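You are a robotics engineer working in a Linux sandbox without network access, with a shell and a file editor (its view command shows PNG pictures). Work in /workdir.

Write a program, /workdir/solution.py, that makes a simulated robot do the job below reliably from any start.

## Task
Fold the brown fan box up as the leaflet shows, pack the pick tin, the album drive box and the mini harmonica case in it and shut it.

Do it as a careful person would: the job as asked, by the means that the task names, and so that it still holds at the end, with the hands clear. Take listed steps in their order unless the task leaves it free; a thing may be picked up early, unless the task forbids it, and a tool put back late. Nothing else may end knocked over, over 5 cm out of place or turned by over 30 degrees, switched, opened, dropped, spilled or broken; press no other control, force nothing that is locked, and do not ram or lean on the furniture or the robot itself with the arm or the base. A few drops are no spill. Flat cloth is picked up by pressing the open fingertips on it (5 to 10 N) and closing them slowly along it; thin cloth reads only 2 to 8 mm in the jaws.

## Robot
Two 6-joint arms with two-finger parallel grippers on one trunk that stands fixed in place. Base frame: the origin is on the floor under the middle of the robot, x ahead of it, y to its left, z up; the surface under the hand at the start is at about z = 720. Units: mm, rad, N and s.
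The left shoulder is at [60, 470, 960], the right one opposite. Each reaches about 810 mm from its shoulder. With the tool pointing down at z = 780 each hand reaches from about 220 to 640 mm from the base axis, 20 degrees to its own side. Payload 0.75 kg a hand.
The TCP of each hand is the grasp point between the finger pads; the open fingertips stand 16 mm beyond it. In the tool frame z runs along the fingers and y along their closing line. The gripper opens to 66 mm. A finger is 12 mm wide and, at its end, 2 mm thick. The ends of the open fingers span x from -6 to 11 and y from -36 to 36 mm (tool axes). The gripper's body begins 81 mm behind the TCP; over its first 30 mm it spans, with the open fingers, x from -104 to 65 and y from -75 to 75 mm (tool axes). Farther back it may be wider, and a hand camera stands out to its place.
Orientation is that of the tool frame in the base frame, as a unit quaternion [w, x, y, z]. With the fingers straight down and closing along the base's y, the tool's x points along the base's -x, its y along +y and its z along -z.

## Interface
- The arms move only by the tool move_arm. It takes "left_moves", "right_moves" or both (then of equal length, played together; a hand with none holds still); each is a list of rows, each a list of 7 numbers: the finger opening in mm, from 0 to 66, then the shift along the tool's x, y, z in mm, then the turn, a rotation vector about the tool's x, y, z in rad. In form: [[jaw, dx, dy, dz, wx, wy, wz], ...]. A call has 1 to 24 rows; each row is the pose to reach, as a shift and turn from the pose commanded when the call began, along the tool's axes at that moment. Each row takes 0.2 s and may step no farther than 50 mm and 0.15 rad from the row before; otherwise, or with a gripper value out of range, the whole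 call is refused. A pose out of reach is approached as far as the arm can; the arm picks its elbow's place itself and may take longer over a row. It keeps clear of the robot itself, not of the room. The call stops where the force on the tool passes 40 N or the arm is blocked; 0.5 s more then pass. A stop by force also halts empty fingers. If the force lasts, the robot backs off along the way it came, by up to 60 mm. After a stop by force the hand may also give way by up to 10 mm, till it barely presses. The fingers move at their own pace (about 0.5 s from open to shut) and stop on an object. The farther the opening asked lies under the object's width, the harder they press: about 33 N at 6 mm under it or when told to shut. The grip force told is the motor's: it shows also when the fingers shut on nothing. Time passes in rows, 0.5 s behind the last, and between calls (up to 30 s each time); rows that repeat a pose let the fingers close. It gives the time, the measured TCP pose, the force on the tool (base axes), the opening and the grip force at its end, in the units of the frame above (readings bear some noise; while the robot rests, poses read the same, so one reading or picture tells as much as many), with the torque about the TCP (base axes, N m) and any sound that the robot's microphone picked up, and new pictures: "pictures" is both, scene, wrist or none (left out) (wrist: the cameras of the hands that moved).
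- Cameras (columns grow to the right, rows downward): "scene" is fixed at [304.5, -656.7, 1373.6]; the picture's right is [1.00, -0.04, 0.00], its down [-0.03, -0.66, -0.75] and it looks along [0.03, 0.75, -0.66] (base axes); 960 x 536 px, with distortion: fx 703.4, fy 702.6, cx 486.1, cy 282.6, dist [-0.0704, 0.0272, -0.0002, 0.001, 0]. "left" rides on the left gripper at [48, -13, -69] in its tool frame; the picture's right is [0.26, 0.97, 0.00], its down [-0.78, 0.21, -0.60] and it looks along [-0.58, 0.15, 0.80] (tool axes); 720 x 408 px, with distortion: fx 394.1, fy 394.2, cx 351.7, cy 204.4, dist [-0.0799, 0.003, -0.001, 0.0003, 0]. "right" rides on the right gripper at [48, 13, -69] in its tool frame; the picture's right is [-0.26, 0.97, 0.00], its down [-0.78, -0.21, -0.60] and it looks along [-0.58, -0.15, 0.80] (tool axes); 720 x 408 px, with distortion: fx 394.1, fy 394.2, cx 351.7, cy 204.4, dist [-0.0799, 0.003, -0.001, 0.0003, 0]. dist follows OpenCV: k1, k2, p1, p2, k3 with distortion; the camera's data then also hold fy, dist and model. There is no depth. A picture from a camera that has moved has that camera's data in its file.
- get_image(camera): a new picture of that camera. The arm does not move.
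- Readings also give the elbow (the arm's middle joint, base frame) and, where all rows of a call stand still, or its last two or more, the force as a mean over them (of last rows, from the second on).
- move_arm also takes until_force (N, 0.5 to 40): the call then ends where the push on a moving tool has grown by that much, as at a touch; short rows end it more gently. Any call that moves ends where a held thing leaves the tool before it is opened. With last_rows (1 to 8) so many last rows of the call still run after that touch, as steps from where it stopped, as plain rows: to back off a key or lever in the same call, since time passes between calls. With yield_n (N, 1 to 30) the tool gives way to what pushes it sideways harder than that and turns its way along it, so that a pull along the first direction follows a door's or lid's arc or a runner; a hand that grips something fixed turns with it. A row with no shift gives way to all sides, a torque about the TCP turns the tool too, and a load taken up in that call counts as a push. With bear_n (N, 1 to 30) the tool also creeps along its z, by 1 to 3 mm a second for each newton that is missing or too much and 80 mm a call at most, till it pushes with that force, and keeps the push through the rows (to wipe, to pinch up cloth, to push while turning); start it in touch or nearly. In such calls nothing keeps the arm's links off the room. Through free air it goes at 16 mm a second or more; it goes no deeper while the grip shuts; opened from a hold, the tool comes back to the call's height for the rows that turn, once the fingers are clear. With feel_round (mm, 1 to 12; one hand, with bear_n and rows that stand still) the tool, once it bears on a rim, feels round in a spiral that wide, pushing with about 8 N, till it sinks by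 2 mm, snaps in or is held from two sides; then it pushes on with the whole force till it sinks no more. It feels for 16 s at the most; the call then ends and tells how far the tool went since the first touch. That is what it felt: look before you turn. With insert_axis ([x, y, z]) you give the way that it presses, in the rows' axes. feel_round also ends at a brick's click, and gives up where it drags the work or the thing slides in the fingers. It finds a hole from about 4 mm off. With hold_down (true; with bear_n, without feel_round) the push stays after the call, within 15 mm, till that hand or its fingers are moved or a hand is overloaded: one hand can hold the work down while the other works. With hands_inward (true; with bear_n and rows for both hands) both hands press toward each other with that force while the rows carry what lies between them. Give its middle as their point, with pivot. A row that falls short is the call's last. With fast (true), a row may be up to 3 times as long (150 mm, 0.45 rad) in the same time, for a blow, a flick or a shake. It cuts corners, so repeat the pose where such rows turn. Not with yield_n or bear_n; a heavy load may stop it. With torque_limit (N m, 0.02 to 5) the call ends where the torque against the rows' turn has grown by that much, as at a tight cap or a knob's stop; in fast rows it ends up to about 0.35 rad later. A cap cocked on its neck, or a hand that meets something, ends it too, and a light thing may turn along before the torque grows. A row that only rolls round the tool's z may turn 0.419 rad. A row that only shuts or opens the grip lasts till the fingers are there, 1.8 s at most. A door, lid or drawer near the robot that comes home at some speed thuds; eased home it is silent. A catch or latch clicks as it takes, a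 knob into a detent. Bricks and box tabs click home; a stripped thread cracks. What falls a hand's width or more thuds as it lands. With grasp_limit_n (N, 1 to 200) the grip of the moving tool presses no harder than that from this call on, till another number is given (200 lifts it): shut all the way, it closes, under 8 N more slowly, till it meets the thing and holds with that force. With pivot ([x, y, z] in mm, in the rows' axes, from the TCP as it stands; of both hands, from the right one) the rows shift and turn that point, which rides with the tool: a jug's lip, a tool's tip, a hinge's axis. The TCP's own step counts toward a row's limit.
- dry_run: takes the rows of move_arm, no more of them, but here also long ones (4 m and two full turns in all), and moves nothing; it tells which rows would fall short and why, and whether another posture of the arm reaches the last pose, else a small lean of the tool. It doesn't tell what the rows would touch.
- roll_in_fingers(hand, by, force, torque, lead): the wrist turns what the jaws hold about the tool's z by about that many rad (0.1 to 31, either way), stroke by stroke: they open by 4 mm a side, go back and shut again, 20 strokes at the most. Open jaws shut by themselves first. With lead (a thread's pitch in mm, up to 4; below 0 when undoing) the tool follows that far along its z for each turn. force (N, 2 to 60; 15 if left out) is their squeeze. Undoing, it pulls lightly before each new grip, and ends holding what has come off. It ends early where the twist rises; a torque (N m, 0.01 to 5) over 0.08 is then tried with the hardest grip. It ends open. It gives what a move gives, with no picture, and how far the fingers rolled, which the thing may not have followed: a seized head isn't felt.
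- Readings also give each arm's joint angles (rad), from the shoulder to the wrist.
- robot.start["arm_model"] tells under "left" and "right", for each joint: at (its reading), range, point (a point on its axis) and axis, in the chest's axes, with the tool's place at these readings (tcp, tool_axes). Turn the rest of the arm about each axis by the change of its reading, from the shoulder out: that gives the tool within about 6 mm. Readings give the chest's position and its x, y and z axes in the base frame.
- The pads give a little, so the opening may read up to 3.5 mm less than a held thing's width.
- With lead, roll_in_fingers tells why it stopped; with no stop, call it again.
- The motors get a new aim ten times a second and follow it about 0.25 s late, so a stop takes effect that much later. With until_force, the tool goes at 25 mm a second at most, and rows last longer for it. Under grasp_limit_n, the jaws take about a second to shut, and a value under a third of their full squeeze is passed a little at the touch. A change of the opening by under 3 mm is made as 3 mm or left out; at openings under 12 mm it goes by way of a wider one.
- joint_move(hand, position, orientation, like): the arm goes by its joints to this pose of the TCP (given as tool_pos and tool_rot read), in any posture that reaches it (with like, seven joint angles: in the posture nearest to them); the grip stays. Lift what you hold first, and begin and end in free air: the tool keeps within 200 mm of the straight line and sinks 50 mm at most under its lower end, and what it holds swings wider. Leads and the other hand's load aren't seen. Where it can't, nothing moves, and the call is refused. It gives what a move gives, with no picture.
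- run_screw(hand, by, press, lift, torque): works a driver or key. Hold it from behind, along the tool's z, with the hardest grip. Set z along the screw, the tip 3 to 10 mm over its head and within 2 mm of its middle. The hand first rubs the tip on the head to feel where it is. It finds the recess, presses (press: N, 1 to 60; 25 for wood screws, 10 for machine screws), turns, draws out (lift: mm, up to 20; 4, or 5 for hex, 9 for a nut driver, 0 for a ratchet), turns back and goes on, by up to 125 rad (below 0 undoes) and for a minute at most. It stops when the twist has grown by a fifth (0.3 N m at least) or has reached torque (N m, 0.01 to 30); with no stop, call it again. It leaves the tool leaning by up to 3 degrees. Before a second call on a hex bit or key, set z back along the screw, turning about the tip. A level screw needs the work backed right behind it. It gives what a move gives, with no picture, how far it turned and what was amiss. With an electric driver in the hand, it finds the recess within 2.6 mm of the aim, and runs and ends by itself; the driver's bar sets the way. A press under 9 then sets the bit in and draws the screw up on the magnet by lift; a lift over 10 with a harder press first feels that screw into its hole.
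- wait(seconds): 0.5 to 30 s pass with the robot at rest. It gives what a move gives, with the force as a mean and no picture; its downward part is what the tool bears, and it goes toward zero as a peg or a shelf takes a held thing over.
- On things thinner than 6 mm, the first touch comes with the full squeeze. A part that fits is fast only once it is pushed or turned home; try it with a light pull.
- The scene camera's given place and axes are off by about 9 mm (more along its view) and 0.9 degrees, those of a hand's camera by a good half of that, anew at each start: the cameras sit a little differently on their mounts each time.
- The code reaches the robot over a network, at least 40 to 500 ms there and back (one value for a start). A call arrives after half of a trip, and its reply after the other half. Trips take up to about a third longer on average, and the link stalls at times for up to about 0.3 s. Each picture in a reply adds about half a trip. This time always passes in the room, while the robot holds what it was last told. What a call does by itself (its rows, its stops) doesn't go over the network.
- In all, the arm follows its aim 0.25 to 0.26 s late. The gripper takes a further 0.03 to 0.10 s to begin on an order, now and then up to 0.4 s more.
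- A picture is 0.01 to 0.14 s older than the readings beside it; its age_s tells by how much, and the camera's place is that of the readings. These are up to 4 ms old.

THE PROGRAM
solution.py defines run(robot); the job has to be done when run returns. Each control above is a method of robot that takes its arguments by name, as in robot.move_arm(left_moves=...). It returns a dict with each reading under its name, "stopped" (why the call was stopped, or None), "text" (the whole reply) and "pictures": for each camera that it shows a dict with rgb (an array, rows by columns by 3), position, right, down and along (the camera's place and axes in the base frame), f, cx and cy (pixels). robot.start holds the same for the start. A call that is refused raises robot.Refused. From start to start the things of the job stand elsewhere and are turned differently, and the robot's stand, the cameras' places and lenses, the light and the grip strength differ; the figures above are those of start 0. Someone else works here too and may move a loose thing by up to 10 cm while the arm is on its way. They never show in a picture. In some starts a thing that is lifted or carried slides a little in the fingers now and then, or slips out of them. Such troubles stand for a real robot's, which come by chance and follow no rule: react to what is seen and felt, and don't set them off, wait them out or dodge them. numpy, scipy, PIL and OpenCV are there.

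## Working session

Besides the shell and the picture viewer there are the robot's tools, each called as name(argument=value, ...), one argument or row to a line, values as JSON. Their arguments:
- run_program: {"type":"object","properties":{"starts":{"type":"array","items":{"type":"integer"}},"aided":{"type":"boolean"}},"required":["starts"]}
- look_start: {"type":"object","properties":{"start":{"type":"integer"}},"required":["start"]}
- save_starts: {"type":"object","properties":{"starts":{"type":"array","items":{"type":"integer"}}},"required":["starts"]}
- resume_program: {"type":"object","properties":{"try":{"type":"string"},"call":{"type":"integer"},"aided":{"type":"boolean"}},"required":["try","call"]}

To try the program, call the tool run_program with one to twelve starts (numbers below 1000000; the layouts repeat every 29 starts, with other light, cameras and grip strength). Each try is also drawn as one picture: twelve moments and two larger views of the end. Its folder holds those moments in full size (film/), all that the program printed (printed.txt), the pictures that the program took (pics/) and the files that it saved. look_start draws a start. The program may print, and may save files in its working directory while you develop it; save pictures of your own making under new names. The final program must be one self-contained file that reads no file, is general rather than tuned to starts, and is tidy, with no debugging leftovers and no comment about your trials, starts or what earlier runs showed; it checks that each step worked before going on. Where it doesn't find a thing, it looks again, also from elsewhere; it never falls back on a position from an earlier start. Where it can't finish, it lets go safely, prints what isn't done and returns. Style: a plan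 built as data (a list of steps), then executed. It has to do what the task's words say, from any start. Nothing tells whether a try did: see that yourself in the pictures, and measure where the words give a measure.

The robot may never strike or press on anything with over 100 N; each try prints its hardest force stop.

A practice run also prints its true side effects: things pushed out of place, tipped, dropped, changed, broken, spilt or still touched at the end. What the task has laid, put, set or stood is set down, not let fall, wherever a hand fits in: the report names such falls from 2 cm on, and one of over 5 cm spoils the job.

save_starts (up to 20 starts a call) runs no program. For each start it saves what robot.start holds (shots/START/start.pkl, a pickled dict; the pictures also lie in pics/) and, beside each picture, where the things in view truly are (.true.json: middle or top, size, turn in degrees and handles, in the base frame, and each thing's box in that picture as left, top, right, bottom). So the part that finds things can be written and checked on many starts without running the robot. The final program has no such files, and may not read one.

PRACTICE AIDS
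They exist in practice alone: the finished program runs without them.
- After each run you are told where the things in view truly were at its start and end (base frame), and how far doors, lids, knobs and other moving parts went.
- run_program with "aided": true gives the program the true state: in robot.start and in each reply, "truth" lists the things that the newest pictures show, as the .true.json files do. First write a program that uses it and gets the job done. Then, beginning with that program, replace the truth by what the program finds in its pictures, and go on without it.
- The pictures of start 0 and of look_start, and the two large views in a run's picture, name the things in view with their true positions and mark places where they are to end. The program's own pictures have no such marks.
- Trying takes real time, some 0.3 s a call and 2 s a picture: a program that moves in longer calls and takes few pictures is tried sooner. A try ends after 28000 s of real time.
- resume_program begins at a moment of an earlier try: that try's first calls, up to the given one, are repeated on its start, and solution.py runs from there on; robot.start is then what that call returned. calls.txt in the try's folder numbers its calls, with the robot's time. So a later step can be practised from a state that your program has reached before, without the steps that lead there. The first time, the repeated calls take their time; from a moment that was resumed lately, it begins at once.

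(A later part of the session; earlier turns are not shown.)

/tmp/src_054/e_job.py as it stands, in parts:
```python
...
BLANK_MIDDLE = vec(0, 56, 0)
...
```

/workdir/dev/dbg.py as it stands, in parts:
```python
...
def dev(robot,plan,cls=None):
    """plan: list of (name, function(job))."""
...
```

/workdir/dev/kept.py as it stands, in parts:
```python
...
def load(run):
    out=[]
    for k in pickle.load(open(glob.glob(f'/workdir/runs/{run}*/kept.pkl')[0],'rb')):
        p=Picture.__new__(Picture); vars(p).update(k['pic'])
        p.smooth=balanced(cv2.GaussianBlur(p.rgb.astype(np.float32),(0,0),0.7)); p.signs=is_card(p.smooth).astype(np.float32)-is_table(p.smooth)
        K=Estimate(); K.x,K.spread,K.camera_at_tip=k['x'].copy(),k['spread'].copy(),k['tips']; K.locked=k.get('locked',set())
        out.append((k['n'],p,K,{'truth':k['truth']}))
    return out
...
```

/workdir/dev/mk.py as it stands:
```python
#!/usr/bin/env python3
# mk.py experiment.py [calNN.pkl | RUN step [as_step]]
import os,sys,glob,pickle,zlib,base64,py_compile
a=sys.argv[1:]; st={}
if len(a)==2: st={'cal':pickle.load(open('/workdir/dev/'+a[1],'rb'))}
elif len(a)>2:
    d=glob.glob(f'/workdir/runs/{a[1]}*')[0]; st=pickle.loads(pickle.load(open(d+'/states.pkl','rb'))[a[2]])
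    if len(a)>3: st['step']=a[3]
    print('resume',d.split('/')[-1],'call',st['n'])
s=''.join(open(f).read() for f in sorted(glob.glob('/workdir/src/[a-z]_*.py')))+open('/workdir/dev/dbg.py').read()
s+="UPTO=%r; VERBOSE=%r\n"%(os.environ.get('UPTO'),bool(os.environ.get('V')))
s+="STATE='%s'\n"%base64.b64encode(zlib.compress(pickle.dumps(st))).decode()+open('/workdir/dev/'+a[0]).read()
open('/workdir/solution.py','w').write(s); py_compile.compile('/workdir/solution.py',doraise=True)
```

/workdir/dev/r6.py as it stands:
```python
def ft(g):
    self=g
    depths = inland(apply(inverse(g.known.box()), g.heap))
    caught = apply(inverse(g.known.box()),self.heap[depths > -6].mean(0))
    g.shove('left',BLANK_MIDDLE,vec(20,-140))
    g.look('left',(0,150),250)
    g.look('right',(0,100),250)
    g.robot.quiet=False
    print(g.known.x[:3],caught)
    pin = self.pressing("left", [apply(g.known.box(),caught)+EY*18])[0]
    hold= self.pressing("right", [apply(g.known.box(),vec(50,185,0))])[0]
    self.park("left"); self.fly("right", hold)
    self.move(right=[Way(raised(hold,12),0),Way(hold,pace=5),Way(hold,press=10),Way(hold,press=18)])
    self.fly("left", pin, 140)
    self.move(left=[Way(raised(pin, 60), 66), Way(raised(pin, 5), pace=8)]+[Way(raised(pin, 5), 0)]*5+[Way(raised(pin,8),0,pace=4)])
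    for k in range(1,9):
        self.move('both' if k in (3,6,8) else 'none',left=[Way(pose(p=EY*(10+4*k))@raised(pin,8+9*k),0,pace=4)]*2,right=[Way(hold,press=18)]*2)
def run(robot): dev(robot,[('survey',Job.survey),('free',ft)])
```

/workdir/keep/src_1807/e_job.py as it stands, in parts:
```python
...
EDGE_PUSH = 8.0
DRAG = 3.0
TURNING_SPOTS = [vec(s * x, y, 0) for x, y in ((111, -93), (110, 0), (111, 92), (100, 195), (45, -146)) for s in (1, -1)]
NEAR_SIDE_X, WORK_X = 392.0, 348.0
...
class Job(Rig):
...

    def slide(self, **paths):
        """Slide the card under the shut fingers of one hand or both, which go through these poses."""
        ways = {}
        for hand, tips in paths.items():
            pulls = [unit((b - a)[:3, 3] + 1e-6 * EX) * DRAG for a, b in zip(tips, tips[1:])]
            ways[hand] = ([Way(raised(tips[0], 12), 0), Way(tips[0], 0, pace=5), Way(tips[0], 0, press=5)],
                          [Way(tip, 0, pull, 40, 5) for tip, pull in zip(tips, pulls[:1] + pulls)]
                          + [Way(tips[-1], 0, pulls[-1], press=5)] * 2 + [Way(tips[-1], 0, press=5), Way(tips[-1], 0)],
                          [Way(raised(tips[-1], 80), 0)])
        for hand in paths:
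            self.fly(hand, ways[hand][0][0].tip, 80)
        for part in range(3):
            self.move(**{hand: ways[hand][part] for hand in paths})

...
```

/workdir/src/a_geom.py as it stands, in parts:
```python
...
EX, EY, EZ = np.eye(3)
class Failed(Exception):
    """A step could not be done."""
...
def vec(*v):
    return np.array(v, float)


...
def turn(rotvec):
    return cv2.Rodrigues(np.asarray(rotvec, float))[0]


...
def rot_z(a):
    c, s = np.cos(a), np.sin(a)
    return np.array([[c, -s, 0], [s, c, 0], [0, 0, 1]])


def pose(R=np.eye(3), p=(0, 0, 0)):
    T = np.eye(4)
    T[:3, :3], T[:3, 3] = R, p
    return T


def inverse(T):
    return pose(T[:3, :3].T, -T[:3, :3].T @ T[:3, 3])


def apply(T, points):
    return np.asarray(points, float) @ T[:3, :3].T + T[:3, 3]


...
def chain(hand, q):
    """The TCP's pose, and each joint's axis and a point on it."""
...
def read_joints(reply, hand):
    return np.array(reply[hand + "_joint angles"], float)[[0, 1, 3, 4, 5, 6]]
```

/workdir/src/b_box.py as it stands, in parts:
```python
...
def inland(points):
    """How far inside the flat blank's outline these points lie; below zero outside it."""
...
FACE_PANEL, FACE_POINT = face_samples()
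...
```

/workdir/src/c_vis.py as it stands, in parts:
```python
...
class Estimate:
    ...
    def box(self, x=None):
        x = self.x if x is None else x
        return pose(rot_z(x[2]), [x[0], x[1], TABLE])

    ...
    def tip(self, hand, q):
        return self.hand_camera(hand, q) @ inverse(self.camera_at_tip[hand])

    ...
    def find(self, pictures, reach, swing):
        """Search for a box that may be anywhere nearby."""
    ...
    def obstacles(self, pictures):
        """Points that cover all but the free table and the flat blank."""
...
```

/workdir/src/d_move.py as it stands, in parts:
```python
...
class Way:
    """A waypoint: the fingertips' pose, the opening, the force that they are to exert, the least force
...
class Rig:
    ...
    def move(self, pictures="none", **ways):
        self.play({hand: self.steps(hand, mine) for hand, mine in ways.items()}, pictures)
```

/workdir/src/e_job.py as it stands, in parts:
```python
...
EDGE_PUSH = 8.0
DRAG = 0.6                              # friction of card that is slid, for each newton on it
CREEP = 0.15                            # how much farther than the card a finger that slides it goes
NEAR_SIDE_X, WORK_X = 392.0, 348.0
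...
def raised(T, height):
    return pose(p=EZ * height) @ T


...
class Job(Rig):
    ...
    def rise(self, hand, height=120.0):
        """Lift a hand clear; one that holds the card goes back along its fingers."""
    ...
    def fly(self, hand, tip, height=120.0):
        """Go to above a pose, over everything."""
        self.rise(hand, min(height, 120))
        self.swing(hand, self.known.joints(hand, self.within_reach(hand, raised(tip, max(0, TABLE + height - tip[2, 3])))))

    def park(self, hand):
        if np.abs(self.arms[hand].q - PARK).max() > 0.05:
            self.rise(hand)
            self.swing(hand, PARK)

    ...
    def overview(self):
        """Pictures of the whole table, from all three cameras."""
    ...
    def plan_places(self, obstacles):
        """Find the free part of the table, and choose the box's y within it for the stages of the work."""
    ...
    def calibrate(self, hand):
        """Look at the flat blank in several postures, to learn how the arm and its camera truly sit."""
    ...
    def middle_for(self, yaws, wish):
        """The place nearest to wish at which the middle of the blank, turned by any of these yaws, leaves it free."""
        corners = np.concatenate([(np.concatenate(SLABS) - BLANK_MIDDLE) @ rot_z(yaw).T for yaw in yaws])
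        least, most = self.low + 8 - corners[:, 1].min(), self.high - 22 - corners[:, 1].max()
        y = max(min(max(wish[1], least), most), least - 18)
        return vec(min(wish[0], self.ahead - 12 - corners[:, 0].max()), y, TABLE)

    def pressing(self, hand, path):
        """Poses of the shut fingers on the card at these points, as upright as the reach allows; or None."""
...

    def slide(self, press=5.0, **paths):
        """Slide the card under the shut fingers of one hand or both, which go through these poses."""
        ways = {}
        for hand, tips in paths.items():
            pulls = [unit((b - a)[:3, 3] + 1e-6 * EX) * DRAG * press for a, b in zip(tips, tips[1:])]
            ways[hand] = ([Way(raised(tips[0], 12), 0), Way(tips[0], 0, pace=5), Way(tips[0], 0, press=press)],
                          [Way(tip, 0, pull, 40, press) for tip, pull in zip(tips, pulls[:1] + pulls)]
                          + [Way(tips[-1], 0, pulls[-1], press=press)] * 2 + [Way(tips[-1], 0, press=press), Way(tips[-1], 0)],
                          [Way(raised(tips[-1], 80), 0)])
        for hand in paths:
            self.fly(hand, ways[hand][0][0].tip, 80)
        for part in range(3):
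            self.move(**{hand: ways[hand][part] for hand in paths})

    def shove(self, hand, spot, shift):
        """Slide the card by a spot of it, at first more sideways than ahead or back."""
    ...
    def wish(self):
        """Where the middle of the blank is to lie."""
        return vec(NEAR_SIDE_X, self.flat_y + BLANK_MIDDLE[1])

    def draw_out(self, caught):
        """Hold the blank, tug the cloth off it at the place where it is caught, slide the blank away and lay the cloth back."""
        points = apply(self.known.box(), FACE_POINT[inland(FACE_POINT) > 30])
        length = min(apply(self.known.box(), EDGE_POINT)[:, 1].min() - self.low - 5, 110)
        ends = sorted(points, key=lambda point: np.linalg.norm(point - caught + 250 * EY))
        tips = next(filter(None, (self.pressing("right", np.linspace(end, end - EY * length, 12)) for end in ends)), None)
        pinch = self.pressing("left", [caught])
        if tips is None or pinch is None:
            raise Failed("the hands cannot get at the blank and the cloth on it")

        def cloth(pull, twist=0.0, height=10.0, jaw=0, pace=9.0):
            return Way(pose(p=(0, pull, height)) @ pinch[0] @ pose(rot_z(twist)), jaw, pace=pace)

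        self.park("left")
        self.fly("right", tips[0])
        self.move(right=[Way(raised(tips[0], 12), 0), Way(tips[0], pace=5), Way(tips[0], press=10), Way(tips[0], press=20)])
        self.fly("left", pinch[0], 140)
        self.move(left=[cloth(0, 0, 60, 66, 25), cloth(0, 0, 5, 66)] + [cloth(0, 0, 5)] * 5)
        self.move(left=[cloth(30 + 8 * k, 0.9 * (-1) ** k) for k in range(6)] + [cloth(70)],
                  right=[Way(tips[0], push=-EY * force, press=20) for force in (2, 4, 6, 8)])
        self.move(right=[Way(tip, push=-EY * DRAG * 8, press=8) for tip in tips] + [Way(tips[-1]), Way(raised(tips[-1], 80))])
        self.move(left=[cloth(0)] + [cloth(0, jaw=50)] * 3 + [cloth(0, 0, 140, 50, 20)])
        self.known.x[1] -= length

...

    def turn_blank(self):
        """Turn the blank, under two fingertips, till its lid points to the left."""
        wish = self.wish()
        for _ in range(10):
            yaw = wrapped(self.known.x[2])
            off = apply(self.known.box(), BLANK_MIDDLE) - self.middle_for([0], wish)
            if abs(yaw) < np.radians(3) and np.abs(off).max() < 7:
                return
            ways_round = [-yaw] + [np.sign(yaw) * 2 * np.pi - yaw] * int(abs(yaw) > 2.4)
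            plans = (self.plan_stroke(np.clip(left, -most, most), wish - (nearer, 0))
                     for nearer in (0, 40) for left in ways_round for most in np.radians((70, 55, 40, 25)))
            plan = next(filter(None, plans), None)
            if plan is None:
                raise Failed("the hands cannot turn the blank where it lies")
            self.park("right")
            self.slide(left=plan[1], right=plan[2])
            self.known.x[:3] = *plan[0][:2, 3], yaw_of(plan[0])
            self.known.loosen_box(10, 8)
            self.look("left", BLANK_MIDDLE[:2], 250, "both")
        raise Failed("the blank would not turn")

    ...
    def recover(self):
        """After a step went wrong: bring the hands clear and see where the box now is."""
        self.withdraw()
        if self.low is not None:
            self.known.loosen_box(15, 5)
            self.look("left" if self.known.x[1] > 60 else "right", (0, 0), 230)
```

View /tmp/m.png

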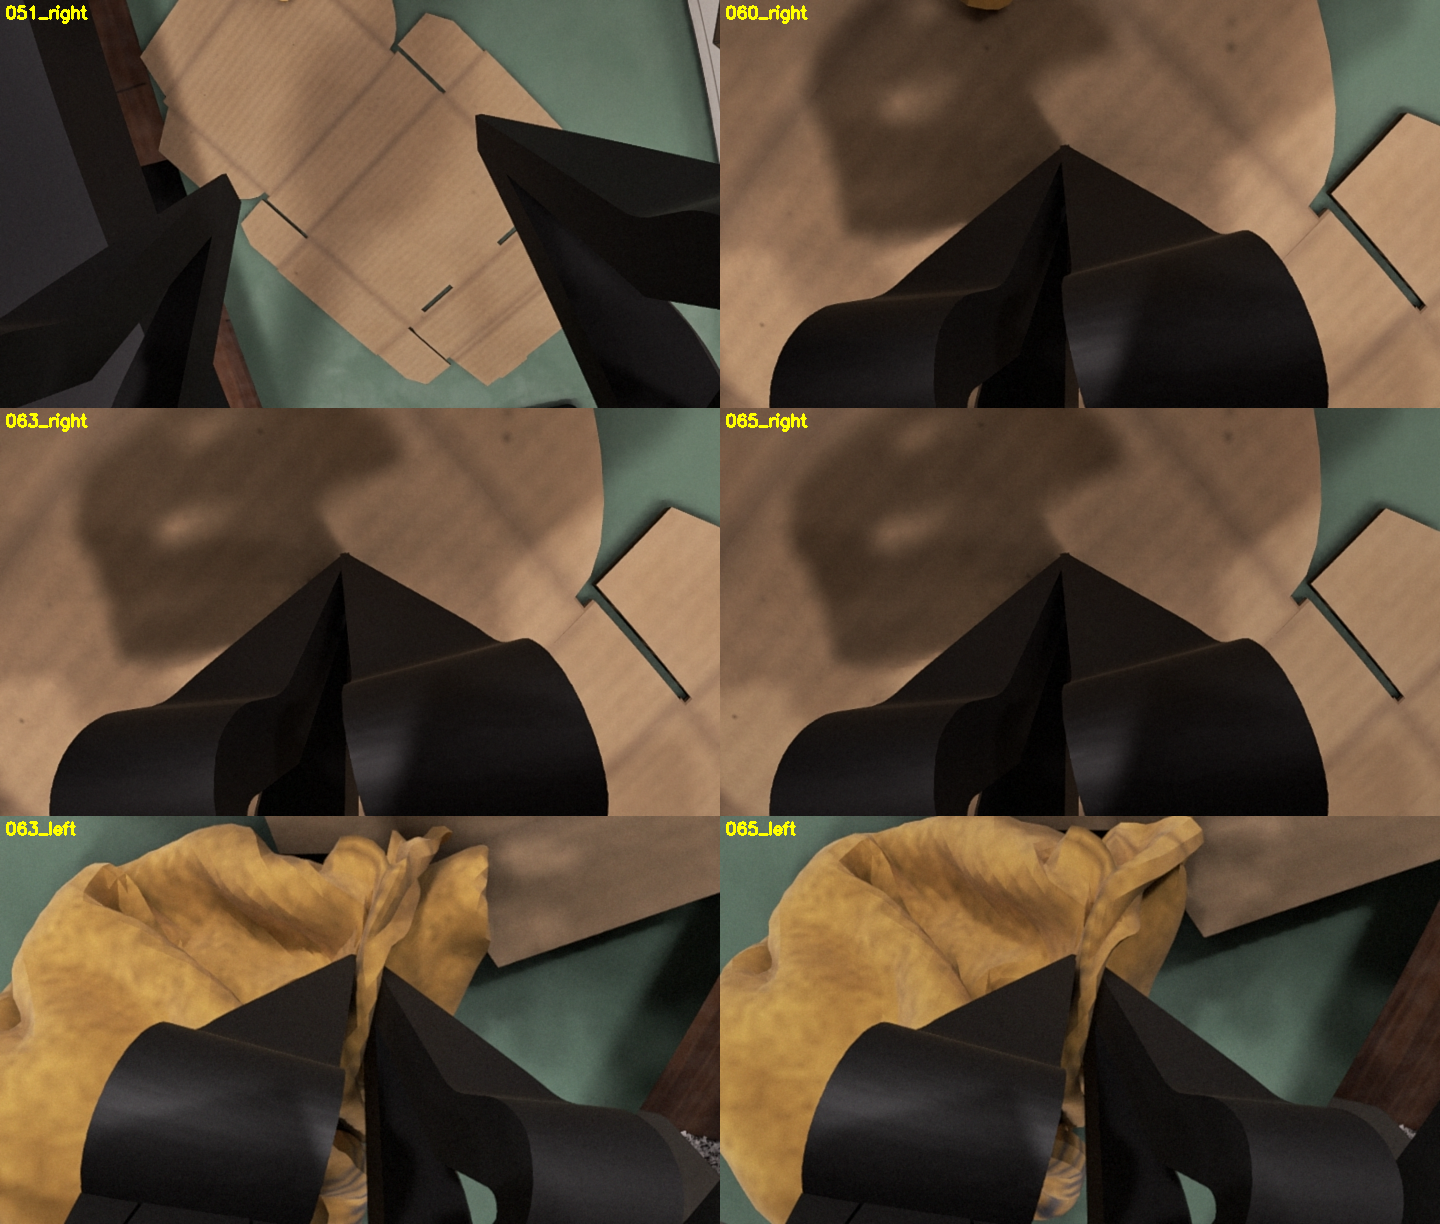

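```bash
cd /workdir; python - <<'E'
s=open('dev/r6.py').read()
s=s.replace("range(1,9)","range(1,18)").replace("(3,6,8)","(11,14,17)").replace("10+4*k","10+2*k").replace("'both'","'wrist'")
open('dev/r6.py','w').write(s)
E
V=1 python dev/mk.py r6.py 073_start16 free
```

```text
resume 073_start16 call 27
```

resume_program(
  try="073_start16",
  call=27,
  aided=true,
)

```text
start 16: the program ran to its end; ended at 101 s after 32 calls; force stops 0; side effects: ts shirt was pushed out of place; fan box back is still touched; fan box lid is still touched; ts shirt is still touched; picture: runs/081_start16/film.png
truly, at the start (base frame, mm): brown fan box middle [373.0, 98.0, 722.0], turned 33.0 degrees; pick tin middle [320.0, -311.0, 732.0], turned -91.0 degrees; brown fan box inside top [372.0, 100.0, 723.0], turned 33.0 degrees; album drive box middle [394.0, -307.0, 733.0], turned -87.0 degrees; mini harmonica case middle [464.0, -304.0, 734.0], turned -83.0 degrees; merchandise tray middle [392.0, -307.0, 725.0], turned -87.0 degrees; brown fan box front wall middle [423.0, 20.0, 722.0], turned to -0.0 degrees (shut 90.0, open 0.0); brown fan box left side middle [280.0, 38.0, 722.0], turned to 0.0 degrees (shut 90.0, open 0.0); brown fan box left front ear middle [332.0, -41.0, 722.0], turned to 0.0 degrees (shut 90.0, open 0.0); brown fan box wall top middle [438.0, -3.0, 722.0], turned to 0.0 degrees (shut 90.0, open 0.0); brown fan box inner wall middle [453.0, -26.0, 722.0], turned to 0.0 degrees (shut 90.0, open 0.0); brown fan box back wall middle [322.0, 177.0, 722.0], turned to 0.5 degrees (shut 90.0, open 0.0); brown fan box left back ear middle [230.0, 116.0, 722.0], turned to -0.0 degrees (shut 90.0, open 0.0); folded tour t-shirt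 middle [431.0, -491.0, 772.0], turned -90.0 degrees; brown fan box right side middle [466.0, 158.0, 722.0], turned to -0.0 degrees (shut 90.0, open 0.0); brown fan box right front ear middle [517.0, 79.0, 722.0], turned to -0.0 degrees (shut 90.0, open 0.0)
truly, at the end (base frame, mm): brown fan box middle [393.0, 43.0, 721.0], turned 38.0 degrees; pick tin middle [320.0, -311.0, 732.0], turned -91.0 degrees; brown fan box inside top [392.0, 44.0, 723.0], turned 38.0 degrees; album drive box middle [394.0, -307.0, 733.0], turned -87.0 degrees; mini harmonica case middle [464.0, -304.0, 734.0], turned -83.0 degrees; brown fan box back wall middle [336.0, 116.0, 721.0], turned to -0.1 degrees (shut 90.0, open 0.0); brown fan box lid middle [296.0, 167.0, 771.0], turned to 51.0 degrees (shut 90.0, open 0.0); brown fan box right back ear middle [423.0, 184.0, 722.0], turned to 1.1 degrees (shut 90.0, open 0.0); brown fan box right lid wing middle [373.0, 230.0, 773.0], turned to 0.2 degrees (shut 90.0, open 0.0); brown fan box lid flap middle [263.0, 208.0, 836.0], turned to -1.1 degrees (shut 90.0, open 0.0); brown fan box left back ear middle [249.0, 47.0, 722.0], turned to 1.2 degrees (shut 90.0, open 0.0); brown fan box left lid wing middle [215.0, 107.0, 772.0], turned to -5.4 degrees (shut 90.0, open 0.0); tour t-shirt middle [380.0, 342.0, 779.0], its own corners (two of the hem, then the upper outer ends) [[404.0, 254.0, 722.0], [349.0, 341.0, 722.0], [430.0, 451.0, 721.0], [318.0, 247.0, 808.0]], the middle of its top edge [328.0, 406.0, 723.0], 20% lying open; brown fan box right side middle [480.0, 111.0, 722.0], turned to 1.2 degrees (shut 90.0, open 0.0); brown fan box left side middle [306.0, -26.0, 722.0], turned to 0.7 degrees (shut 90.0, open 0.0); brown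 fan box front wall middle [451.0, -31.0, 722.0], turned to 0.1 degrees (shut 90.0, open 0.0)
truly, parts that move: brown fan box front wall turns from 90 (shut) to 0 (open) degrees: -0 at the start, -0.3 to 0.2 on the way, 0.1 at the end; brown fan box left side turns from 90 (shut) to 0 (open) degrees: 0 at the start, 0 to 0.9 on the way, 0.7 at the end; brown fan box left front ear turns from 90 (shut) to 0 (open) degrees: 0 at the start, 0 to 0 on the way, 0 at the end; brown fan box wall top turns from 90 (shut) to 0 (open) degrees: 0 at the start, 0 to 0 on the way, 0 at the end; brown fan box inner wall turns from 90 (shut) to 0 (open) degrees: 0 at the start, 0 to 0 on the way, 0 at the end; brown fan box back wall turns from 90 (shut) to 0 (open) degrees: 0.5 at the start, -0.2 to 0.6 on the way, -0.1 at the end; brown fan box left back ear turns from 90 (shut) to 0 (open) degrees: -0 at the start, -0 to 1.3 on the way, 1.2 at the end; brown fan box right side turns from 90 (shut) to 0 (open) degrees: -0 at the start, -0.2 to 1.2 on the way, 1.2 at the end
== free @ 27
   see l165/1/4   off[-0.7 -2.4] 0.3
36 l [209 393 321] e[0 0 2] F[ 4 -5  2] w66 |  tou->[367 331 751] y0 
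   see r200/10/4   off[-1.1  3.7] 0.2
[393.2 -24.5   0.6] [ 94.3 228.1   0. ]
40 r [ 48 184   8] e[-2 -1  3] F[-1  0 24] w0 | w+=2 flap=2 
42 l [102 244  11] e[-2  1 -1] F[-1 -3 -7] w4 |  
43 l [102 251  19] e[-9 -2 -1] F[ -2  -9 -11] w4 r [ 47 184   8] e[-3 -1  3] F[ 1  0 24] w0 |  
44 l [104 255  26] e[-8  0 -4] F[ -2  -8 -13] w4 r [ 48 184   8] e[-2 -1  4] F[ 1  0 24] w0 |  tou->[366 334 751] y0 
45 l [104 257  33] e[-10   0  -5] F[ -3 -10 -17] w4 r [ 48 184   9] e[-2 -1  5] F[-2 -1 28] w0 | lid=1 w+=8 
46 l [102 258  40] e[-13   0  -7] F[ -3 -15 -23] w4 r [ 47 186   9] e[-3  1  5] F[-1  0 29] w0 | w+=1 flap=-0 tou->[366 335 754] y0 
47 l [101 261  47] e[-15   1  -9] F[ -4 -13 -26] w4 r [ 49 187  14] e[-1  2  9] F[ 3  2 29] w0 | lid=5 
48 l [100 262  55] e[-17   1 -10] F[ -4 -16 -26] w4 r [ 50 190  17] e[ 0  5 13] F[ 2  2 29] w0 | lid=8 tou->[366 335 757] y0 
49 l [ 99 264  64] e[-19   1 -10] F[ -4 -16 -30] w4 r [ 51 192  21] e[ 1  7 16] F[ 3  2 32] w0 | lid=11 
50 l [ 99 266  71] e[-20   1 -12] F[ -6 -16 -28] w4 r [ 50 194  22] e[ 0  9 18] F[ 2  3 30] w0 | lid=14 tou->[366 335 761] y0 
51 l [100 268  79] e[-21   1 -14] F[ -6 -13 -32] w4 r [ 52 195  26] e[ 2 10 21] F[ 2  3 34] w0 | lid=16 flap=-1 
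52 l [ 99 269  87] e[-22   1 -14] F[ -7 -13 -33] w4 r [ 52 197  28] e[ 2 12 24] F[ 4  4 35] w0 | lid=20 tou->[366 336 765] y0 box[ 7 12] 1 
53 l [102 271  97] e[-20   2 -13] F[ -6 -13 -32] w4 r [ 52 197  28] e[ 2 12 24] F[ 4  4 36] w0 | be+=1 be-=1 box[ 6 16] -0 
54 l [108 275 107] e[-16   4 -12] F[ -5  -9 -25] w4 r [ 52 197  28] e[ 2 12 24] F[ 3  2 34] w0 | lid=25 flap=4 tou->[371 337 768] y0 box[ 2 29] -3 
55 l [107 276 114] e[-17   3 -14] F[ -5 -11 -29] w4 r [ 53 196  30] e[ 3 11 25] F[ 2  2 35] w0 | lid=27 box[ 1 30] -3 
56 l [106 277 120] e[-20   3 -18] F[ -6 -12 -34] w4 r [ 54 196  31] e[ 4 11 26] F[ 5 -4 11] w0 | lid=29 w-=-7 tou->[372 338 771] y0 box[ 6 33] -3 tilt 1 
57 l [107 279 130] e[-20   2 -16] F[ -5 -12 -33] w4 r [ 54 192  27] e[ 4  7 22] F[ 3  2 34] w0 | lid=31 flap=-2 w-=-9 box[15 36] -0 
58 l [122 278 153] e[-6  0 -2] F[ -3  -3 -11] w4 r [ 51 178   7] e[ 1 -7  2] F[ 3  1 25] w0 | lid=48 w-=-5 tou->[379 341 777] y0 box[38 56] 4 
59 l [121 278 161] e[-8 -2 -4] F[ -3  -6 -13] w4 r [ 51 178   7] e[ 1 -7  2] F[ 3  0 25] w0 | lid=51 box[38 56] 4 
== end @ 59
w+=1 flap=-2 lid=51 be+=1 be-=1 w-=-5
```

```bash
cd /workdir; python - <<'E'
s=open('src/e_job.py').read()
a=s.index("    def draw_out(self, caught):"); b=s.index("    def turn_blank(self):")
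s=s[:a]+'''    def unhook(self, caught):
        """Hold the blank, tug the cloth off it where it is caught, and lay the cloth back."""
        points = apply(self.known.box(), FACE_POINT[inland(FACE_POINT) > 30])
        points = sorted(points, key=lambda point: np.linalg.norm(point - caught + 250 * EY))
        hold = next(filter(None, (self.pressing("right", [point]) for point in points)), None)
        pinch = self.pressing("left", [caught + 8 * EY])
        if hold is None or pinch is None:
            raise Failed("the hands cannot get at the blank and the cloth on it")

        def cloth(pull, height, jaw=0, pace=8.0):
            return Way(pose(p=(0, pull, height)) @ pinch[0], jaw, pace=pace)

        self.park("left")
        self.fly("right", hold[0])
        self.move(right=[Way(raised(hold[0], 12), 0), Way(hold[0], pace=5), Way(hold[0], press=10), Way(hold[0], press=20)])
        self.fly("left", pinch[0], 140)
        self.move(left=[cloth(0, 60, 66, 25), cloth(0, 5, 66)] + [cloth(0, 5)] * 5)
        self.move(left=[cloth(0, 9), cloth(60, 12, pace=5)] + [cloth(60, 12)] * 3)
        free = self.reply["left_width"] > 1.5 and (self.goal("left") - self.tip("left"))[1, 3] < 10
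        self.move(left=[cloth(30, 12 + 15 * free), cloth(5, 12)] + [cloth(5, 12, 50)] * 3 + [cloth(5, 140, 50, 20)])
        self.rise("right")
        if not free:
            raise Failed("the cloth is caught fast on the blank")

    def free_blank(self):
        """Slide the blank to where it has room to turn."""
        for nearest in (40, 40, 80, 80):
            goal = self.middle_for(self.known.x[2] + vec(-0.3, 0, 0.3), self.wish())
            shift = (goal - apply(self.known.box(), BLANK_MIDDLE))[:2]
            if np.linalg.norm(shift) < nearest and shift[1] > -10:
                return self.calibrate("right")
            depths = inland(apply(inverse(self.known.box()), self.heap))
            if (depths > -3).sum() > 6:
                self.unhook(self.heap[depths > -6].mean(0))
            self.shove("left", BLANK_MIDDLE, shift)
            pictures = self.overview()
            if not self.known.find(pictures, 135, 40):
                raise Failed("the flat box is not to be seen")
            self.plan_places(self.known.obstacles(pictures))
        raise Failed("the blank does not come free")

'''+s[b:]
s=s.replace("def slide(self, press=5.0, **paths):","def slide(self, **paths):").replace("* DRAG * press for","* DRAG for").replace("Way(tips[0], 0, press=press)]","Way(tips[0], 0, press=5)]").replace("pull, 40, press)","pull, 40, 5)").replace("pulls[-1], press=press)] * 2 + [Way(tips[-1], 0, press=press)","pulls[-1], press=5)] * 2 + [Way(tips[-1], 0, press=5)")
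s=s.replace("DRAG = 0.6                              # friction of card that is slid, for each newton on it\n","DRAG = 3.0\n")
open('src/e_job.py','w').write(s)
E
cat > dev/r4.py <<'E'
def ft(g):
    depths = inland(apply(inverse(g.known.box()), g.heap))
    print('room',(depths>-3).sum(),depths.max(),g.low,g.high)
    g.free_blank()
    print('room',g.low,g.high,g.known.x[:3])
def run(robot): dev(robot,[('survey',Job.survey),('free',ft)])
E
python dev/mk.py r4.py; grep -n "press=press\|\* press" src/e_job.py
```

```text
(no output)
```

run_program(
  starts=[13,17,26],
  aided=true,
)

```text
start 13: the program ran to its end; ended at 81 s after 36 calls; force stops 0; side effects: none; picture: runs/082_start13/film.png
truly, at the start (base frame, mm): brown fan box middle [396.0, 299.0, 722.0], turned 179.0 degrees; pick tin middle [416.0, -125.0, 732.0], turned -74.0 degrees; brown fan box inside top [396.0, 297.0, 723.0], turned 179.0 degrees; album drive box middle [486.0, -99.0, 733.0], turned -69.0 degrees; mini harmonica case middle [551.0, -75.0, 734.0], turned -65.0 degrees; brown fan box back wall middle [395.0, 205.0, 722.0], turned to 0.2 degrees (shut 90.0, open 0.0); brown fan box right back ear middle [285.0, 208.0, 722.0], turned to 0.2 degrees (shut 90.0, open 0.0); brown fan box lid middle [394.0, 117.0, 721.0], turned to 0.0 degrees (shut 90.0, open 0.0); brown fan box right side middle [286.0, 300.0, 722.0], turned to -0.0 degrees (shut 90.0, open 0.0); brown fan box right lid wing middle [294.0, 116.0, 722.0], turned to 0.0 degrees (shut 90.0, open 0.0); brown fan box left back ear middle [505.0, 204.0, 722.0], turned to 0.2 degrees (shut 90.0, open 0.0); brown fan box left lid wing middle [494.0, 113.0, 721.0], turned to 0.0 degrees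 (shut 90.0, open 0.0); brown fan box left side middle [507.0, 297.0, 722.0], turned to -0.0 degrees (shut 90.0, open 0.0); brown fan box front wall middle [398.0, 392.0, 722.0], turned to 0.3 degrees (shut 90.0, open 0.0); brown fan box lid flap middle [392.0, 34.0, 721.0], turned to 0.0 degrees (shut 90.0, open 0.0); brown fan box right front ear middle [287.0, 395.0, 722.0], turned to -0.0 degrees (shut 90.0, open 0.0)
truly, at the end (base frame, mm): brown fan box middle [396.0, 297.0, 722.0], turned 179.0 degrees; brown fan box inside top [396.0, 295.0, 724.0], turned 179.0 degrees; album drive box middle [486.0, -99.0, 733.0], turned -69.0 degrees; mini harmonica case middle [551.0, -75.0, 734.0], turned -65.0 degrees; brown fan box lid middle [393.0, 116.0, 721.0], turned to 0.0 degrees (shut 90.0, open 0.0); brown fan box right lid wing middle [293.0, 115.0, 722.0], turned to 0.3 degrees (shut 90.0, open 0.0); tour t-shirt middle [368.0, 569.0, 753.0], its own corners (two of the hem, then the upper outer ends) [[365.0, 474.0, 722.0], [342.0, 573.0, 722.0], [472.0, 578.0, 721.0], [296.0, 509.0, 722.0]], the middle of its top edge [439.0, 660.0, 726.0], 18% lying open; brown fan box back wall middle [394.0, 204.0, 722.0], turned to 0.7 degrees (shut 90.0, open 0.0); brown fan box right back ear middle [284.0, 206.0, 722.0], turned to 1.0 degrees (shut 90.0, open 0.0); brown fan box inner wall middle [399.0, 444.0, 724.0], turned to -0.5 degrees (shut 90.0, open 0.0); brown fan box lid flap middle [391.0, 32.0, 722.0], turned to 0.1 degrees (shut 90.0, open 0.0); brown fan box wall top middle [398.0, 417.0, 724.0], turned to -0.3 degrees (shut 90.0, open 0.0); brown fan box right front ear middle [287.0, 394.0, 724.0], turned to 0.0 degrees (shut 90.0, open 0.0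); brown fan box front wall middle [398.0, 390.0, 724.0], turned to 0.3 degrees (shut 90.0, open 0.0); brown fan box left lid wing middle [493.0, 111.0, 722.0], turned to 0.0 degrees (shut 90.0, open 0.0); brown fan box right side middle [285.0, 299.0, 722.0], turned to 0.0 degrees (shut 90.0, open 0.0)
truly, parts that move: brown fan box back wall turns from 90 (shut) to 0 (open) degrees: 0.2 at the start, -0.1 to 0.7 on the way, 0.7 at the end; brown fan box right back ear turns from 90 (shut) to 0 (open) degrees: 0.2 at the start, 0.2 to 1 on the way, 1 at the end; brown fan box lid turns from 90 (shut) to 0 (open) degrees: 0 at the start, 0 to 1.3 on the way, 0 at the end; brown fan box right side turns from 90 (shut) to 0 (open) degrees: -0 at the start, -0 to -0 on the way, 0 at the end; brown fan box right lid wing turns from 90 (shut) to 0 (open) degrees: 0 at the start, 0 to 0.3 on the way, 0.3 at the end; brown fan box left back ear turns from 90 (shut) to 0 (open) degrees: 0.2 at the start, 0.2 to 1 on the way, 1 at the end; brown fan box left lid wing turns from 90 (shut) to 0 (open) degrees: 0 at the start, 0 to 0 on the way, 0 at the end; brown fan box left side turns from 90 (shut) to 0 (open) degrees: -0 at the start, -0 to -0 on the way, 0 at the end
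room 28 11.393799 -48.0 459.0
!! .py", line 1676, in dev
!!     snap(name); print('==',name,'@',tap.n); f(g)
!!                                             ~^^^
!!   File "solution.py", line 1707, in ft
!!     g.free_blank()
!!     ~~~~~~~~~~~~^^
!!   File "solution.py", line 1108, in free_blank
!!     self.unhook(self.heap[depths > -6].mean(0))
!!     ~~~~~~~~~~~^^^^^^^^^^^^^^^^^^^^^^^^^^^^^^^^
!!   File "solution.py", line 1097, in unhook
!!     raise Failed("the cloth is caught fast on the blank")
!! <run_path>.Failed: the cloth is caught fast on the blank
!! 
lid=0

start 17: the program ran to its end; ended at 134 s after 69 calls; force stops 0; side effects: none; picture: runs/082_start17/film.png
truly, at the start (base frame, mm): brown fan box middle [441.0, 89.0, 722.0], turned 8.0 degrees; pick tin middle [438.0, -224.0, 732.0], turned 85.0 degrees; brown fan box inside top [441.0, 90.0, 723.0], turned 8.0 degrees; album drive box middle [364.0, -223.0, 733.0], turned 89.0 degrees; mini harmonica case middle [294.0, -222.0, 734.0], turned 94.0 degrees; folded tour t-shirt middle [431.0, -441.0, 772.0], turned -90.0 degrees; folded tour t-shirt middle [427.0, -439.0, 751.0], turned -89.0 degrees; merchandise tray middle [366.0, -223.0, 725.0], turned 89.0 degrees; folded tour t-shirt middle [427.0, -445.0, 730.0], turned -91.0 degrees; brown fan box left side middle [332.0, 72.0, 722.0], turned to 0.0 degrees (shut 90.0, open 0.0); brown fan box left front ear middle [346.0, -21.0, 722.0], turned to -0.0 degrees (shut 90.0, open 0.0); brown fan box left back ear middle [318.0, 164.0, 721.0], turned to 0.0 degrees (shut 90.0, open 0.0); brown fan box front wall middle [455.0, -4.0, 722.0], turned to -0.0 degrees (shut 90.0, open 0.0); brown fan box wall top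 middle [459.0, -31.0, 722.0], turned to -0.0 degrees (shut 90.0, open 0.0); brown fan box inner wall middle [463.0, -57.0, 722.0], turned to 0.0 degrees (shut 90.0, open 0.0); brown fan box back wall middle [428.0, 181.0, 722.0], turned to 0.2 degrees (shut 90.0, open 0.0)
truly, at the end (base frame, mm): brown fan box middle [405.0, 29.0, 721.0], turned 11.0 degrees; pick tin middle [438.0, -224.0, 732.0], turned 85.0 degrees; brown fan box inside top [404.0, 30.0, 723.0], turned 11.0 degrees; album drive box middle [364.0, -223.0, 733.0], turned 89.0 degrees; mini harmonica case middle [294.0, -222.0, 734.0], turned 94.0 degrees; brown fan box back wall middle [387.0, 120.0, 722.0], turned to 0.1 degrees (shut 90.0, open 0.0); brown fan box right back ear middle [496.0, 140.0, 722.0], turned to 0.2 degrees (shut 90.0, open 0.0); brown fan box lid middle [371.0, 207.0, 722.0], turned to -0.1 degrees (shut 90.0, open 0.0); brown fan box right side middle [513.0, 49.0, 722.0], turned to 0.1 degrees (shut 90.0, open 0.0); brown fan box left back ear middle [279.0, 99.0, 722.0], turned to 0.2 degrees (shut 90.0, open 0.0); brown fan box left side middle [296.0, 8.0, 722.0], turned to 0.2 degrees (shut 90.0, open 0.0); brown fan box right lid wing middle [469.0, 228.0, 722.0], turned to -0.0 degrees (shut 90.0, open 0.0); brown fan box front wall middle [422.0, -63.0, 722.0], turned to 0.1 degrees (shut 90.0, open 0.0); brown fan box left lid wing middle [272.0, 191.0, 722.0], turned to 0.0 degrees (shut 90.0, open 0.0); brown fan box wall top middle [427.0, -90.0, 722.0], turned to 0.0 degrees (shut 90.0, open 0.0); brown fan box right front ear middle [531.0, -44.0, 722.0], turned to 0.1 degrees (shut 90.0, open 0.0)
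truly, parts that move: brown fan box left side turns from 90 (shut) to 0 (open) degrees: 0 at the start, 0 to 0.2 on the way, 0.2 at the end; brown fan box left front ear turns from 90 (shut) to 0 (open) degrees: -0 at the start, -0 to -0 on the way, -0 at the end; brown fan box left back ear turns from 90 (shut) to 0 (open) degrees: 0 at the start, 0 to 0.2 on the way, 0.2 at the end; brown fan box front wall turns from 90 (shut) to 0 (open) degrees: -0 at the start, -0 to 0.1 on the way, 0.1 at the end; brown fan box wall top turns from 90 (shut) to 0 (open) degrees: -0 at the start, -0 to -0 on the way, 0 at the end; brown fan box inner wall turns from 90 (shut) to 0 (open) degrees: 0 at the start, 0 to 0 on the way, 0 at the end; brown fan box back wall turns from 90 (shut) to 0 (open) degrees: 0.2 at the start, 0 to 0.3 on the way, 0.1 at the end; brown fan box lid flap turns from 90 (shut) to 0 (open) degrees: 0 at the start, -0.1 to 0 on the way, -0.1 at the end
room 24 10.0 -171.0 348.0
room -171.0 354.0 [402.8  22.1   0.2]
== end @ 69

start 26: the program ran to its end; ended at 133 s after 69 calls; force stops 0; side effects: none; picture: runs/082_start26/film.png
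truly, at the start (base frame, mm): brown fan box middle [368.0, 176.0, 722.0], turned -153.0 degrees; pick tin middle [517.0, -233.0, 732.0], turned 79.0 degrees; brown fan box inside top [369.0, 175.0, 723.0], turned -153.0 degrees; album drive box middle [444.0, -225.0, 733.0], turned 84.0 degrees; mini harmonica case middle [374.0, -217.0, 734.0], turned 88.0 degrees; brown fan box back wall middle [411.0, 94.0, 722.0], turned to 0.2 degrees (shut 90.0, open 0.0); brown fan box left side middle [466.0, 227.0, 722.0], turned to -0.0 degrees (shut 90.0, open 0.0); brown fan box right side middle [270.0, 125.0, 722.0], turned to -0.0 degrees (shut 90.0, open 0.0); brown fan box front wall middle [325.0, 259.0, 722.0], turned to 0.2 degrees (shut 90.0, open 0.0); brown fan box left back ear middle [509.0, 145.0, 722.0], turned to 0.2 degrees (shut 90.0, open 0.0); brown fan box right back ear middle [313.0, 43.0, 722.0], turned to 0.2 degrees (shut 90.0, open 0.0); merchandise tray middle [446.0, -225.0, 725.0], turned 83.0 degrees; brown fan box wall top middle [312.0, 283.0, 723.0], turned to 0.0 degrees (shut 90.0, open 0.0); brown fan box lid middle [451.0, 16.0, 722.0], turned to 0.1 degrees (shut 90.0, open 0.0); brown fan box left front ear middle [422.0, 312.0, 722.0], turned to -0.0 degrees (shut 90.0, open 0.0); brown fan box right front ear middle [226.0, 210.0, 722.0], turned to -0.0 degrees (shut 90.0, open 0.0)
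truly, at the end (base frame, mm): brown fan box middle [346.0, 138.0, 721.0], turned -153.0 degrees; pick tin middle [517.0, -233.0, 732.0], turned 79.0 degrees; brown fan box inside top [347.0, 137.0, 723.0], turned -153.0 degrees; album drive box middle [444.0, -225.0, 733.0], turned 84.0 degrees; mini harmonica case middle [374.0, -217.0, 734.0], turned 88.0 degrees; brown fan box back wall middle [389.0, 55.0, 721.0], turned to 0.0 degrees (shut 90.0, open 0.0); brown fan box left back ear middle [487.0, 107.0, 722.0], turned to 0.2 degrees (shut 90.0, open 0.0); brown fan box left side middle [445.0, 189.0, 722.0], turned to 0.1 degrees (shut 90.0, open 0.0); brown fan box right back ear middle [291.0, 5.0, 722.0], turned to 1.1 degrees (shut 90.0, open 0.0); brown fan box lid middle [430.0, -23.0, 721.0], turned to -0.0 degrees (shut 90.0, open 0.0); brown fan box right side middle [248.0, 87.0, 722.0], turned to 0.2 degrees (shut 90.0, open 0.0); brown fan box front wall middle [303.0, 221.0, 722.0], turned to 0.1 degrees (shut 90.0, open 0.0); brown fan box left lid wing middle [520.0, 21.0, 722.0], turned to 0.0 degrees (shut 90.0, open 0.0); brown fan box right lid wing middle [342.0, -71.0, 722.0], turned to 0.0 degrees (shut 90.0, open 0.0); brown fan box wall top middle [291.0, 245.0, 722.0], turned to 0.5 degrees (shut 90.0, open 0.0); brown fan box left front ear middle [401.0, 273.0, 722.0], turned to 0.2 degrees (shut 90.0, open 0.0)
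truly, parts that move: brown fan box back wall turns from 90 (shut) to 0 (open) degrees: 0.2 at the start, 0 to 0.2 on the way, 0 at the end; brown fan box left side turns from 90 (shut) to 0 (open) degrees: -0 at the start, -0 to 0.1 on the way, 0.1 at the end; brown fan box right side turns from 90 (shut) to 0 (open) degrees: -0 at the start, -0 to 0.2 on the way, 0.2 at the end; brown fan box front wall turns from 90 (shut) to 0 (open) degrees: 0.2 at the start, 0.1 to 1.1 on the way, 0.1 at the end; brown fan box left back ear turns from 90 (shut) to 0 (open) degrees: 0.2 at the start, 0.2 to 0.2 on the way, 0.2 at the end; brown fan box right back ear turns from 90 (shut) to 0 (open) degrees: 0.2 at the start, 0.2 to 1.2 on the way, 1.1 at the end; brown fan box wall top turns from 90 (shut) to 0 (open) degrees: 0 at the start, 0 to 0.5 on the way, 0.5 at the end; brown fan box lid turns from 90 (shut) to 0 (open) degrees: 0.1 at the start, -0.2 to 0.1 on the way, -0 at the end
room 13 5.0 -162.0 351.0
room -162.0 357.0 [348.7 132.6  -2.7]
== end @ 69
```

```bash
cd /workdir; for r in 082_start13 082_start17 082_start26; do echo $r; grep -v see runs/$r/full.txt | cut -c1-150 | head -20; done; python - <<'E'
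import pickle,sys
sys.path.insert(0,'.')
import numpy as np
exec(open('src/a_geom.py').read())
for r in ('082_start13','082_start17','082_start26'):
    L=pickle.load(open(f'runs/{r}/log.pkl','rb'))
    for e in L[30:37]:
        if 'left' in e['hs']:
            q=read_joints(e['r'],'left'); print(r,e['n'],np.round((chain('left',e['arms']['left']['q'])[0]-chain('left',q)[0])[:3,3]),e['r']['left_width'],e['r']['left_ft_force'])
E
```

```text
082_start13
== survey @ 0
== free @ 27
room 28 11.393799 -48.0 459.0
33 l [  63 -178    5] e[ 3 -1 -3] F[1 0 1] w8 |  tou->[367 560 754] y0 
34 l [  65 -216   12] e[ 4 21 -3] F[ 4 16  2] w7 | lid=1 tou->[368 580 753] y0 box[-2  1] -0 tilt 2 
35 l [  60 -183  144] e[0 0 1] F[ 0  0 -4] w50 |  tou->[368 569 753] y0 box[-2  1] 0 tilt 1 
36 r [ 49 142 118] e[ 1  0 -2] F[-2 -5 -4] w0 | lid=0 box[-2  0] 0 tilt 1 
!! .py", line 1676, in dev
!!     snap(name); print('==',name,'@',tap.n); f(g)
!!                                             ~^^^
!!   File "solution.py", line 1707, in ft
!!     g.free_blank()
!!     ~~~~~~~~~~~~^^
!!   File "solution.py", line 1108, in free_blank
!!     self.unhook(self.heap[depths > -6].mean(0))
!!     ~~~~~~~~~~~^^^^^^^^^^^^^^^^^^^^^^^^^^^^^^^^
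!!   File "solution.py", line 1097, in unhook
!!     raise Failed("the cloth is caught fast on the blank")
!! <run_path>.Failed: the cloth is caught fast on the blank
!! 
082_start17
== survey @ 0
== free @ 27
room 24 10.0 -171.0 348.0
33 l [-51 295   7] e[-1  2 -2] F[-1  1  2] w7 |  tou->[369 462 754] y0 
34 l [-43 352  16] e[-2 -1  1] F[ 5 -2 -5] w6 |  tou->[371 500 753] y0 
35 l [-49 297 145] e[ 0 -1  2] F[ 0  0 -5] w50 |  tou->[369 480 751] y0 
room -171.0 354.0 [402.8  22.1   0.2]
== end @ 69

082_start26
== survey @ 0
== free @ 27
room 13 5.0 -162.0 351.0
34 l [-100 -230   17] e[2 1 1] F[-4  2 -3] w4 |  tou->[370 500 753] y0 
35 l [ -76 -180  144] e[0 2 1] F[-1  0 -4] w50 |  tou->[370 481 751] y0 
room -162.0 357.0 [348.7 132.6  -2.7]
== end @ 69

082_start13 32 [0. 0. 1.] 66.1 [1.2, -1.2, 3.1]
082_start13 33 [ 3. -1.  3.] 7.8 [-0.6, 0.0, 1.4]
082_start13 34 [ 4. 21.  4.] 7.2 [-4.8, -15.7, 2.4]
082_start13 35 [ 0. -0. -1.] 50.2 [0.4, -0.5, -4.4]
082_start17 32 [0. 0. 1.] 65.9 [1.3, 0.4, 2.9]
082_start17 33 [ 2. -2.  2.] 6.6 [-1.2, 0.7, 2.0]
082_start17 34 [ 2.  1. -1.] 6.1 [4.9, -1.5, -5.1]
082_start17 35 [-0.  1. -2.] 50.2 [-0.5, 0.1, -4.6]
082_start26 32 [ 1. -0.  2.] 66.0 [1.3, 0.2, 2.6]
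082_start26 33 [ 3. -1.  4.] 4.0 [-2.4, 0.8, 2.7]
082_start26 34 [ 1.  1. -1.] 4.0 [4.4, -0.2, -3.4]
082_start26 35 [-1.  2. -1.] 49.7 [0.7, 0.3, -4.2]
```

```bash
cd /workdir; python - <<'E'
s=open('src/e_job.py').read()
s=s.replace('''        def cloth(pull, height, jaw=0, pace=8.0):
            return Way(pose(p=(0, pull, height)) @ pinch[0], jaw, pace=pace)
''','''        def cloth(pull, height, jaw=0, pace=8.0, twist=0.0):
            return Way(pose(p=(0, pull, height)) @ pinch[0] @ pose(rot_z(twist)), jaw, pace=pace)
''')
s=s.replace('''        self.move(left=[cloth(0, 9), cloth(60, 12, pace=5)] + [cloth(60, 12)] * 3)
''','''        self.move(left=[cloth(12 * k, 9 + 2 * k, twist=0.7 * (-1) ** k) for k in range(1, 6)] + [cloth(60, 20)] * 3)
''')
open('src/e_job.py','w').write(s)
E
cat > dev/r4.py <<'E'
def ft(g):
    g.robot.quiet=False
    for k in range(4):
        depths = inland(apply(inverse(g.known.box()), g.heap))
        try: g.unhook(g.heap[depths > -6].mean(0)); break
        except Failed as e: print('!!',e); g.recover()
def run(robot): dev(robot,[('survey',Job.survey),('free',ft)])
E
V=1 python dev/mk.py r4.py 082_start13 free
```

```text
resume 082_start13 call 27
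```

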